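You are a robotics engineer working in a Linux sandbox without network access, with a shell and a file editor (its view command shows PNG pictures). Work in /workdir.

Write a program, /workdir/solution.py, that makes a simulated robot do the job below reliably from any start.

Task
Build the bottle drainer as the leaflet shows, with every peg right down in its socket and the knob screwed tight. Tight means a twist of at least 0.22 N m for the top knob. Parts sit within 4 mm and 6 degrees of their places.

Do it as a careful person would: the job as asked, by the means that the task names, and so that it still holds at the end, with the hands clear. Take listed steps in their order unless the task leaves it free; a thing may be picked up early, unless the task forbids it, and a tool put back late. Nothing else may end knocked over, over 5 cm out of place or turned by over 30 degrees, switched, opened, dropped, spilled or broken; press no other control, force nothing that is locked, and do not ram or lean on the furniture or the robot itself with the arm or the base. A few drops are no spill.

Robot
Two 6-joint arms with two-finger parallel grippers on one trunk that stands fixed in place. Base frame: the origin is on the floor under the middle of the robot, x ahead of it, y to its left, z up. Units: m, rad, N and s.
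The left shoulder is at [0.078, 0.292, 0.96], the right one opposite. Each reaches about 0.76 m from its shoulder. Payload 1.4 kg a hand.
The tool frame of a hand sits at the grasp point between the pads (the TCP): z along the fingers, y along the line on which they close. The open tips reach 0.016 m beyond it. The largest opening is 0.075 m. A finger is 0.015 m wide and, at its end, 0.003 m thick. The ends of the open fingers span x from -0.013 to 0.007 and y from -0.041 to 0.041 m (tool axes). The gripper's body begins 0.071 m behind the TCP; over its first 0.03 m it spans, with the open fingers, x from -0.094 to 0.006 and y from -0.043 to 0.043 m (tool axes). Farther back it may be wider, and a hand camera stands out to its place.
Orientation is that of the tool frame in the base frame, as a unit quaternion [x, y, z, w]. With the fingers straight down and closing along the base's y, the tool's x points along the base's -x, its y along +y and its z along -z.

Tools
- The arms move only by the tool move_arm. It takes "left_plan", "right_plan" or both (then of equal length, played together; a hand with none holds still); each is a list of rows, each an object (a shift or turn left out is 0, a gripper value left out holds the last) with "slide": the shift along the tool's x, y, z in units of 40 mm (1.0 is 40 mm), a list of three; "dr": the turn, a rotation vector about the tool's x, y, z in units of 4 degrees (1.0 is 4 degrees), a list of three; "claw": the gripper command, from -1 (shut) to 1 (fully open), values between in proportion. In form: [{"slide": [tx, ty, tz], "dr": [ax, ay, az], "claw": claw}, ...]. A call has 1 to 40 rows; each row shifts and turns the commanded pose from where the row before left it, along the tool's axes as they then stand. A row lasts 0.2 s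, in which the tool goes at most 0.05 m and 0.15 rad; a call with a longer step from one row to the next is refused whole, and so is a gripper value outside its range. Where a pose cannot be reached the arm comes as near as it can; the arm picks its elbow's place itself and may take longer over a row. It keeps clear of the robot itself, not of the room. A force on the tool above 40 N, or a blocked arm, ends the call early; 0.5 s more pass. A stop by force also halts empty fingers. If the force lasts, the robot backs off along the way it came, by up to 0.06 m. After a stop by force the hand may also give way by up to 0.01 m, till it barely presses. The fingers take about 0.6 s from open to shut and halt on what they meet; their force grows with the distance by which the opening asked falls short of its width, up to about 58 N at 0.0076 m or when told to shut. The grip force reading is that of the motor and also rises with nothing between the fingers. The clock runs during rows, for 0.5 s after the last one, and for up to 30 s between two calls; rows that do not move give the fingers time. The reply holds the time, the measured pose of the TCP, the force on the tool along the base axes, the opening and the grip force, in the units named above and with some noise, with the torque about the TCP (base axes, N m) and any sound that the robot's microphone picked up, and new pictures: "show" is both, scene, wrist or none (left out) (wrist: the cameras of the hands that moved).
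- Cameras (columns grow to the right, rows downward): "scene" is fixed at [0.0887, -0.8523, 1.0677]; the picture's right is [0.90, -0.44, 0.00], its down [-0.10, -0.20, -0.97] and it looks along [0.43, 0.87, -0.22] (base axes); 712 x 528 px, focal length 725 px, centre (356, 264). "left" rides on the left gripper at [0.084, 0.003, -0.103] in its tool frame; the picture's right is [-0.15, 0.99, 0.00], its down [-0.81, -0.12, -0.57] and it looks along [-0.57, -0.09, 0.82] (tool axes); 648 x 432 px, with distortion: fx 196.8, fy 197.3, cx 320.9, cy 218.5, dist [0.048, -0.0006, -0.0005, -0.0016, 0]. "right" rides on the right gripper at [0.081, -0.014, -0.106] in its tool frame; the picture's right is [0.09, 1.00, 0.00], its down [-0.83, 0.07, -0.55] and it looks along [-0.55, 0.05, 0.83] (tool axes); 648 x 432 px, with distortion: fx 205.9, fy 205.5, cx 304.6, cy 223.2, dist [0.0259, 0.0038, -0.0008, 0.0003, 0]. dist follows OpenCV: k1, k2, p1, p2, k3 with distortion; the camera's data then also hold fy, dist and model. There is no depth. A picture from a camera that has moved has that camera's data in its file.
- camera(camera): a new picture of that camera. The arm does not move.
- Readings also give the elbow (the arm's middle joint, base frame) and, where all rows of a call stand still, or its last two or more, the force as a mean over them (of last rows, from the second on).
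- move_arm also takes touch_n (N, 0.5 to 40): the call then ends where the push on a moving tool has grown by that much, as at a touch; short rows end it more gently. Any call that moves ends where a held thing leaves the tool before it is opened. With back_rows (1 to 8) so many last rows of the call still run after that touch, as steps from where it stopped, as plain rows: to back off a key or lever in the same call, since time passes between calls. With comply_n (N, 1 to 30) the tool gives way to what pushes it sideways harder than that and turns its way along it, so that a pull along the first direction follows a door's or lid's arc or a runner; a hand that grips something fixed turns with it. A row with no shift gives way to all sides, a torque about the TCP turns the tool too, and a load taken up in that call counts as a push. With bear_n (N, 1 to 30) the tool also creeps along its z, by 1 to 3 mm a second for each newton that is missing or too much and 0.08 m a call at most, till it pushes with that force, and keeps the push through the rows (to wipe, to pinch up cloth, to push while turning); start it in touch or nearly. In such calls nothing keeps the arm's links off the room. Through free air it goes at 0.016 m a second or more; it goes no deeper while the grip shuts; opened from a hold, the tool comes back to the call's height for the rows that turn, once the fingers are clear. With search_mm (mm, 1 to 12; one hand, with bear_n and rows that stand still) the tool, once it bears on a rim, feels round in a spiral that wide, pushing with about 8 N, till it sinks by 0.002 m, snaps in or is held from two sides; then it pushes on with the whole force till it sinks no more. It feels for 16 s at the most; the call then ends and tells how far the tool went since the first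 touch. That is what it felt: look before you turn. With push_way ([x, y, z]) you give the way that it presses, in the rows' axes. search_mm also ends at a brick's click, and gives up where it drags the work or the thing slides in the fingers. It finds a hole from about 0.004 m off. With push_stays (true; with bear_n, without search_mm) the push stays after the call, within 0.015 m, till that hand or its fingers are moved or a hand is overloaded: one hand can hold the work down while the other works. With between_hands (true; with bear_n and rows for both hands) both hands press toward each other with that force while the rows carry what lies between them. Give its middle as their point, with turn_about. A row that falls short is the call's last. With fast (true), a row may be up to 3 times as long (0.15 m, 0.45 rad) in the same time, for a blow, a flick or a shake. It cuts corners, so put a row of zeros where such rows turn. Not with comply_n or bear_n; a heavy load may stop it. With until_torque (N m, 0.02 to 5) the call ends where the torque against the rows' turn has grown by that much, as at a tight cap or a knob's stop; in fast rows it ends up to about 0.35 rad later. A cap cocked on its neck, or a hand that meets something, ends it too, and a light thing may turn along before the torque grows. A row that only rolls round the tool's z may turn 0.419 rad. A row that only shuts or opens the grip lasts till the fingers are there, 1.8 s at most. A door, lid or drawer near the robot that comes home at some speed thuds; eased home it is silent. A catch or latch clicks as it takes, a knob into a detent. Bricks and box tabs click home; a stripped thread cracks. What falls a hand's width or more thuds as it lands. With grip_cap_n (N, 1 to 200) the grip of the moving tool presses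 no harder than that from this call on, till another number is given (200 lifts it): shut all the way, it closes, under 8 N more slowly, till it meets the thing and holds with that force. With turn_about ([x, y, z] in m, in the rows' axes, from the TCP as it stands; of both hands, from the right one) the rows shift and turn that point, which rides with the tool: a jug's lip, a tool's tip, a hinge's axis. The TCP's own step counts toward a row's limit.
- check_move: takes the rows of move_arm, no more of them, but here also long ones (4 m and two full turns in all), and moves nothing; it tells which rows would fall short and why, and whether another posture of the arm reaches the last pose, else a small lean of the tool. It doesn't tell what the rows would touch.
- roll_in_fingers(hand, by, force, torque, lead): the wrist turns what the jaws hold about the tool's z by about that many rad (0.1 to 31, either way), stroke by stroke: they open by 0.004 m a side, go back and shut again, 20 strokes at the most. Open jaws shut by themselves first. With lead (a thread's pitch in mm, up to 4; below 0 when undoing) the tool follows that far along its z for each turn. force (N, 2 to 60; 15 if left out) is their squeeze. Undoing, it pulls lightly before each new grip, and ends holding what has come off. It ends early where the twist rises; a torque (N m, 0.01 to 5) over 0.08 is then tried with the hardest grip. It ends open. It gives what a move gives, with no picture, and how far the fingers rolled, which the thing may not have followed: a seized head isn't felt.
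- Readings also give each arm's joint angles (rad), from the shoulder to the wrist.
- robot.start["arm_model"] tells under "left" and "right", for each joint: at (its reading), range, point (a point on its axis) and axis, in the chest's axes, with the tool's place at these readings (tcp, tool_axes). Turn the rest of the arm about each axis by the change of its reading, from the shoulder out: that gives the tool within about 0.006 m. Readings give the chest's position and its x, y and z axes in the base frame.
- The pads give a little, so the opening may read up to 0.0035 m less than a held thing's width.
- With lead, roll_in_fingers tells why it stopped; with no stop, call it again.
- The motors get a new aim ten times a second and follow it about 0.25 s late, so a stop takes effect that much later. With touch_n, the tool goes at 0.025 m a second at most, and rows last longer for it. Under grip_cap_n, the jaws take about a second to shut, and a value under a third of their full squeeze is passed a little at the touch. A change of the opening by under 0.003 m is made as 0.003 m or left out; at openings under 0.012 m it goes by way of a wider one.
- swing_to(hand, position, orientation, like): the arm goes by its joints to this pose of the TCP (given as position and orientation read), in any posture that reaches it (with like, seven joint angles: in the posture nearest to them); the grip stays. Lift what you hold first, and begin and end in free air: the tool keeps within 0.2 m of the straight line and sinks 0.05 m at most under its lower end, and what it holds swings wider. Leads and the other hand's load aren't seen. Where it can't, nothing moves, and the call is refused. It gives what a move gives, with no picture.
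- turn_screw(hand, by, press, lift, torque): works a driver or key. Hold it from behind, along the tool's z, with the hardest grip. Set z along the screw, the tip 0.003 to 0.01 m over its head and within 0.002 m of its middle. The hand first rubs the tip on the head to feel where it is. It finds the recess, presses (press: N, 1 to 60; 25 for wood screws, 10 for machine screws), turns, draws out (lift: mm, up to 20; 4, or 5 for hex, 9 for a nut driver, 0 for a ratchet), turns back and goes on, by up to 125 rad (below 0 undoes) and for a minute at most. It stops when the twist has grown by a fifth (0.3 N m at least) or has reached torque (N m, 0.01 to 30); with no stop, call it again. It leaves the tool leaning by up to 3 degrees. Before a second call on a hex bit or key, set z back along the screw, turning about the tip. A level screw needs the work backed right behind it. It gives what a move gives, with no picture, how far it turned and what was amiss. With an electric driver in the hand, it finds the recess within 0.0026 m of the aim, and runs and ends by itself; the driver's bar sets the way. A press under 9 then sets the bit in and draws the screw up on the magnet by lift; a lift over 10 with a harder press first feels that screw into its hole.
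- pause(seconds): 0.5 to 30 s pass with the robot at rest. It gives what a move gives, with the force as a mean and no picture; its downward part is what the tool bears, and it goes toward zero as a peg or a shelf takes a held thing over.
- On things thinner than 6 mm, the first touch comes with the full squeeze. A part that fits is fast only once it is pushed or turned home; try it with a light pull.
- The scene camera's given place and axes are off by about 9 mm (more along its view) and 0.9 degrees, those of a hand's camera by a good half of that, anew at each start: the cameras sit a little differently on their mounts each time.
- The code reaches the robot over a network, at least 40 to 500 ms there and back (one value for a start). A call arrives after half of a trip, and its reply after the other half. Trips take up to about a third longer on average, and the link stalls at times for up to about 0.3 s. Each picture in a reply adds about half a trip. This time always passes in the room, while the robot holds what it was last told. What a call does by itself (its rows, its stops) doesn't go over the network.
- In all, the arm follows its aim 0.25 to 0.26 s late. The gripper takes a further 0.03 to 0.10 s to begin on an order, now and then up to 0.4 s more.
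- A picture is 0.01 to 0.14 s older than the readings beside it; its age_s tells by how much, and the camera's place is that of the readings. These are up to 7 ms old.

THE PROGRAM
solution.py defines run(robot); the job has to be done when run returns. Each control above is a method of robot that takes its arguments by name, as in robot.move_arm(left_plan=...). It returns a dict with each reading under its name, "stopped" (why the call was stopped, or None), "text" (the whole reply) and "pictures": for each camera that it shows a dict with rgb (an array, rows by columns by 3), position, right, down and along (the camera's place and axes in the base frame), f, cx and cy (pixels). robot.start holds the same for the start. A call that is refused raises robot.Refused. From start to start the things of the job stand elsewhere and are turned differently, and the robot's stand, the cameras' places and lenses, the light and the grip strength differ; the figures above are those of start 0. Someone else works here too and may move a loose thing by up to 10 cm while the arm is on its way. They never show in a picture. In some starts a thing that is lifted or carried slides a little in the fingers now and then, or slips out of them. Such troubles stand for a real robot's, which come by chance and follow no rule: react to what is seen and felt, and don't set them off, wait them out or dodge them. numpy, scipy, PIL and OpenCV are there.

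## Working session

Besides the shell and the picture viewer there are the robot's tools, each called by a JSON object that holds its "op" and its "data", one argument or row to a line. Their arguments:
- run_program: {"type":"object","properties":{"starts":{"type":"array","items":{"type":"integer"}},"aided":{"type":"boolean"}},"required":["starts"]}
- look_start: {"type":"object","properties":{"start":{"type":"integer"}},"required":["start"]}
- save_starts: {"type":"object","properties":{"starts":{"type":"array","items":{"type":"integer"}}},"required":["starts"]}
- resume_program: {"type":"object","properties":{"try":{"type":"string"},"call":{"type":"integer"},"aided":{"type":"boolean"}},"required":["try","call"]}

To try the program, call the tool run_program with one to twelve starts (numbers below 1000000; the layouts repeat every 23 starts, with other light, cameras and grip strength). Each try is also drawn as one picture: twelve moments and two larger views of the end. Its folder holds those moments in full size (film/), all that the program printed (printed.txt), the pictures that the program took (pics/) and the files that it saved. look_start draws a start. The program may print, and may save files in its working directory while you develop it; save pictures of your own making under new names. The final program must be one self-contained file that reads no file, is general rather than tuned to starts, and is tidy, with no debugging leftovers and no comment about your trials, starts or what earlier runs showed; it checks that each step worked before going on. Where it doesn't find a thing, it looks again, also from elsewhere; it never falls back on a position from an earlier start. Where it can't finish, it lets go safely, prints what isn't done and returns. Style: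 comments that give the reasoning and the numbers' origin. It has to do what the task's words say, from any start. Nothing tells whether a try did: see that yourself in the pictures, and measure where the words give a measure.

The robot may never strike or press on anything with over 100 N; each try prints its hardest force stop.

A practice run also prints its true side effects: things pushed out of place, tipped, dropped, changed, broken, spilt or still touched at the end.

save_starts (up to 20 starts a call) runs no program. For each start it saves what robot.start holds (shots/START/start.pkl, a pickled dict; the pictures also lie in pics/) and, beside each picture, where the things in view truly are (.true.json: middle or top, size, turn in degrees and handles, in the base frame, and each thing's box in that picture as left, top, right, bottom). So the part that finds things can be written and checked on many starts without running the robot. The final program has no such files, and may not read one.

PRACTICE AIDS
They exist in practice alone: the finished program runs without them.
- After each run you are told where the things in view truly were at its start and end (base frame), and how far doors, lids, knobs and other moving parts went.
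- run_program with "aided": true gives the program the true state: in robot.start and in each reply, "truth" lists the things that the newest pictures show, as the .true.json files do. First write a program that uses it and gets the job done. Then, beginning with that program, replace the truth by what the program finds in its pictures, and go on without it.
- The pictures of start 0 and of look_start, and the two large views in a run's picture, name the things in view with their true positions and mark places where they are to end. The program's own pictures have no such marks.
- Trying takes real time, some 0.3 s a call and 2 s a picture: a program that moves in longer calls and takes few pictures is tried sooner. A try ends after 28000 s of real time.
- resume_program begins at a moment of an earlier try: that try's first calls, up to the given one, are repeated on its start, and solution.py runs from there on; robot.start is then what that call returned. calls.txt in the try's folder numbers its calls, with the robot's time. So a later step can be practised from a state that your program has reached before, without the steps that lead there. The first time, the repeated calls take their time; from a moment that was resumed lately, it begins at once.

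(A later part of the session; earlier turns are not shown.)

View /tmp/low_sheet.png

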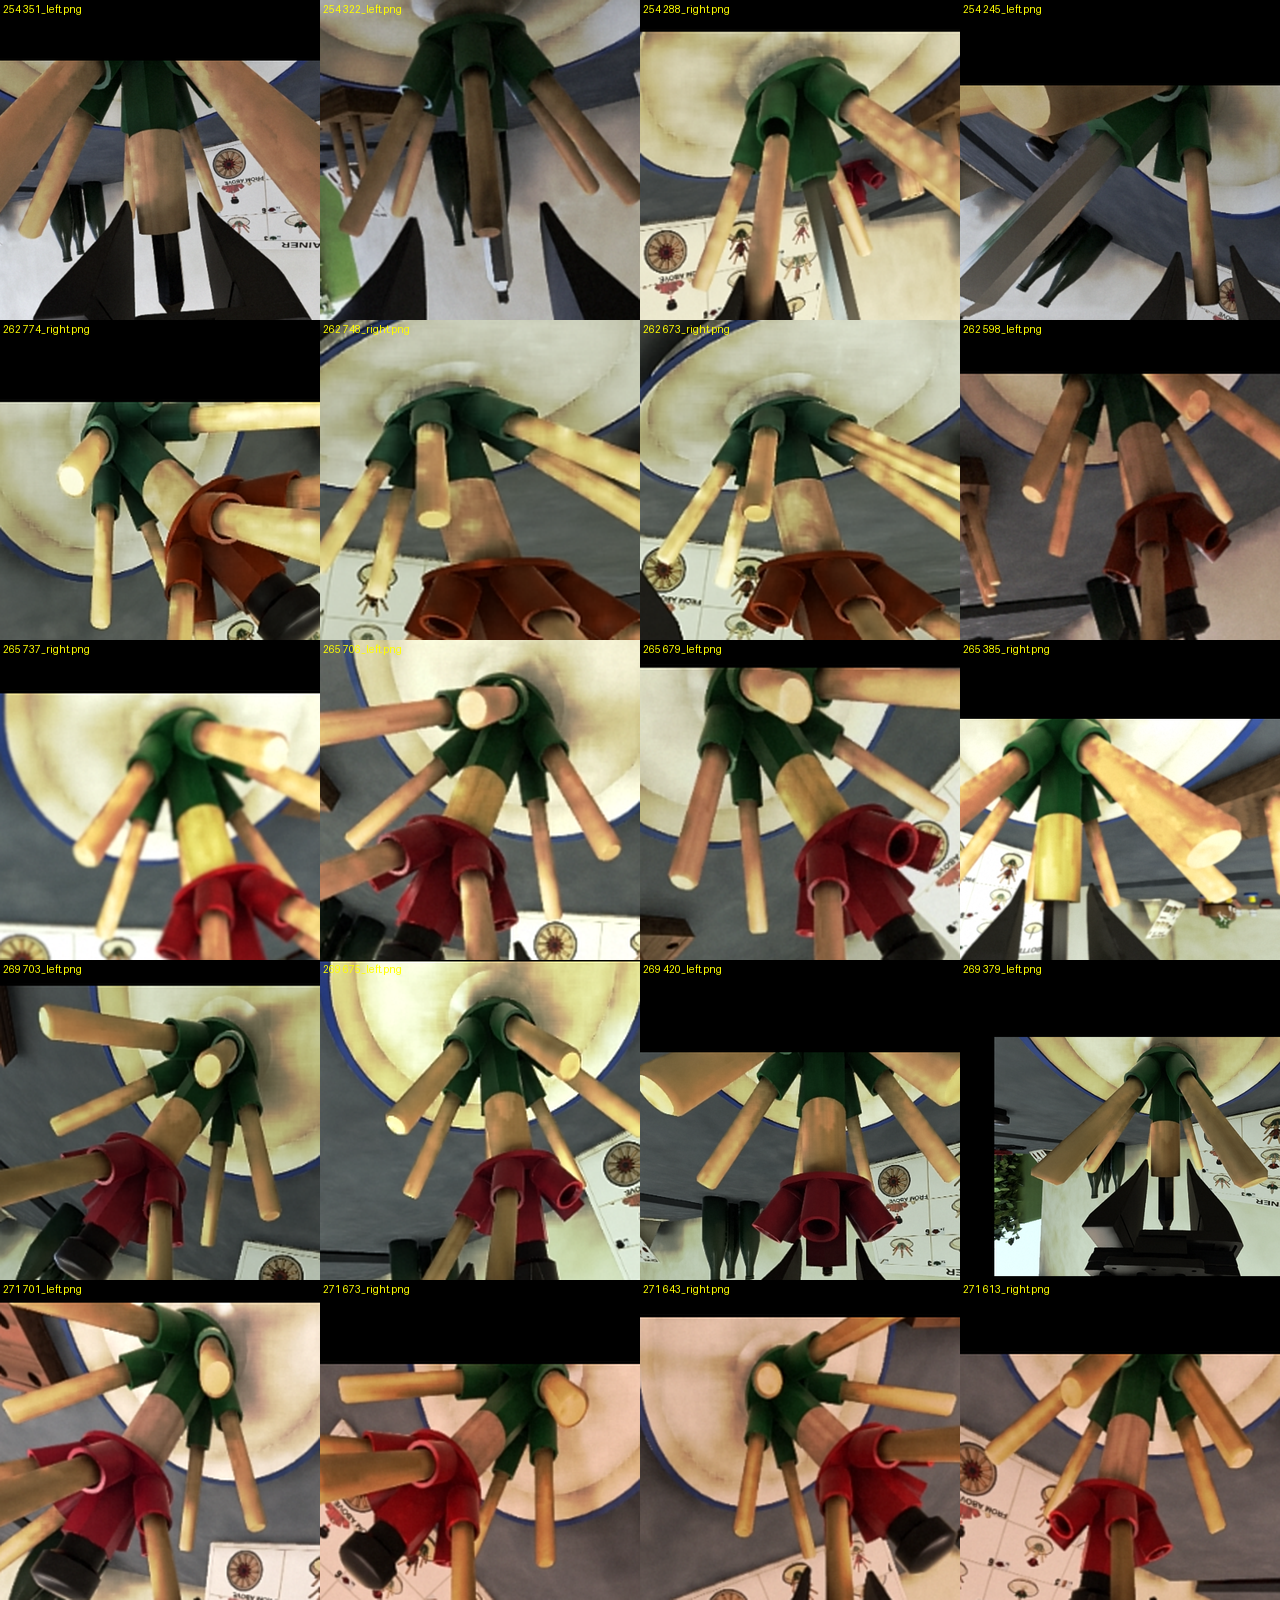

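View /tmp/knob_sheet.png

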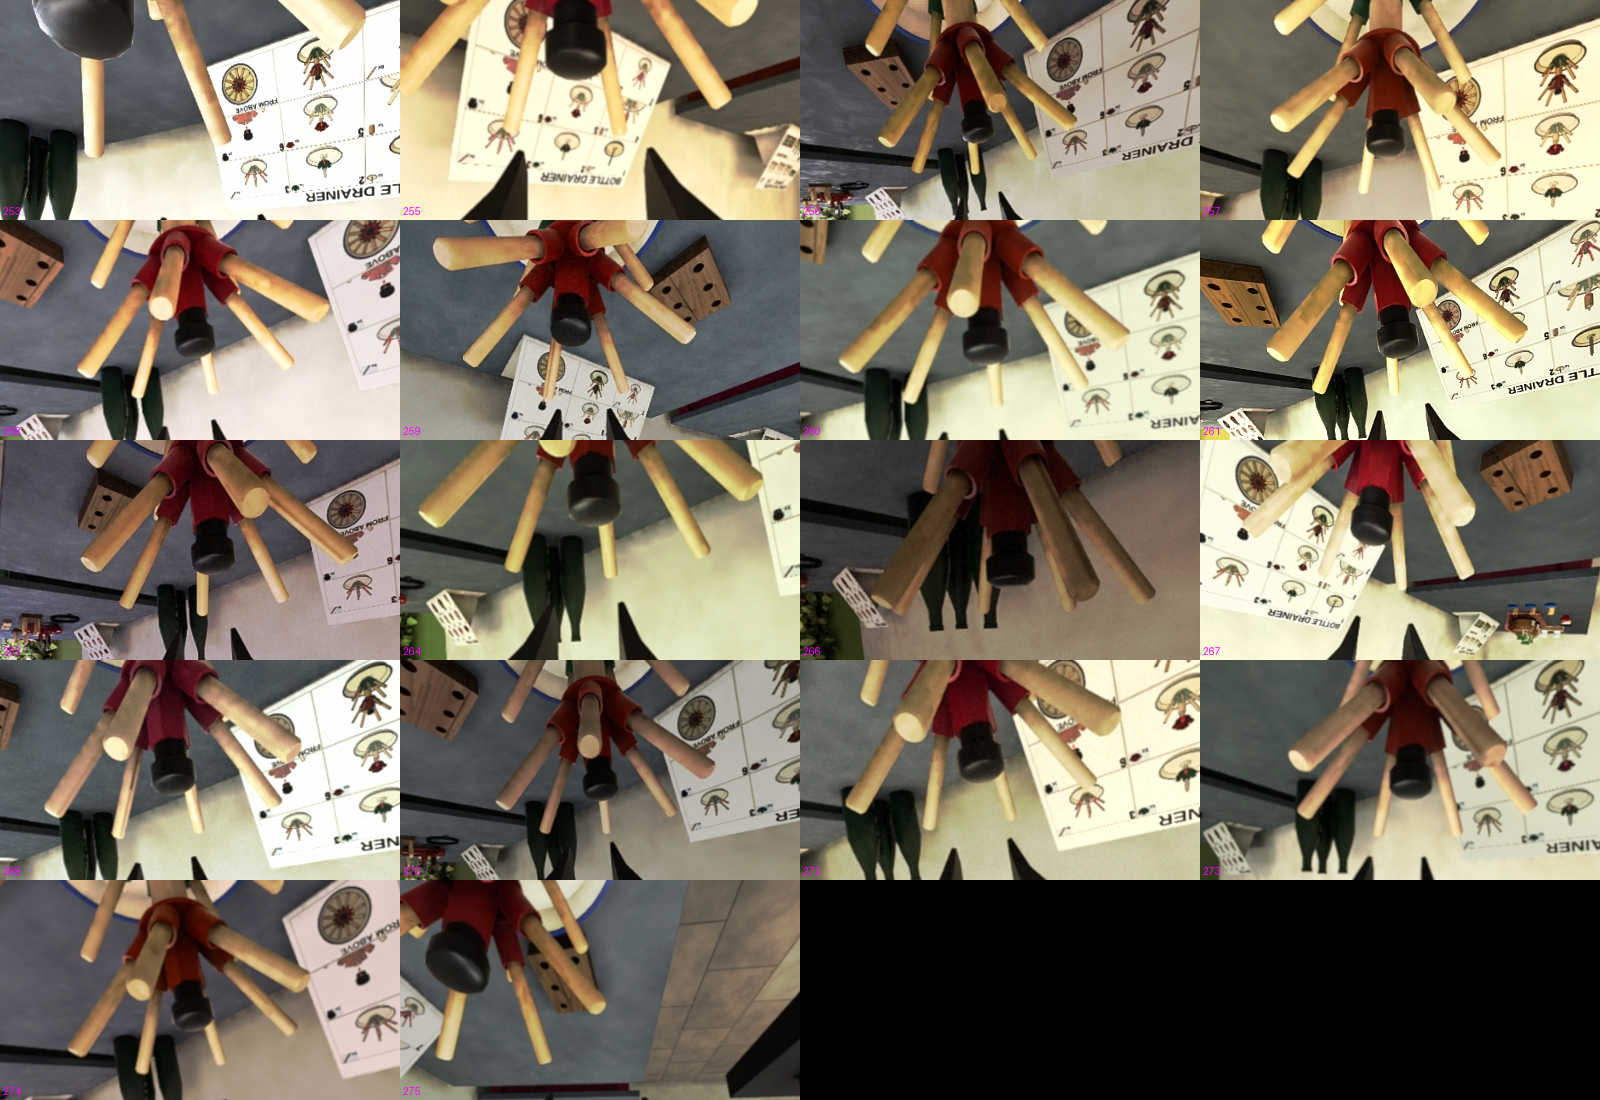

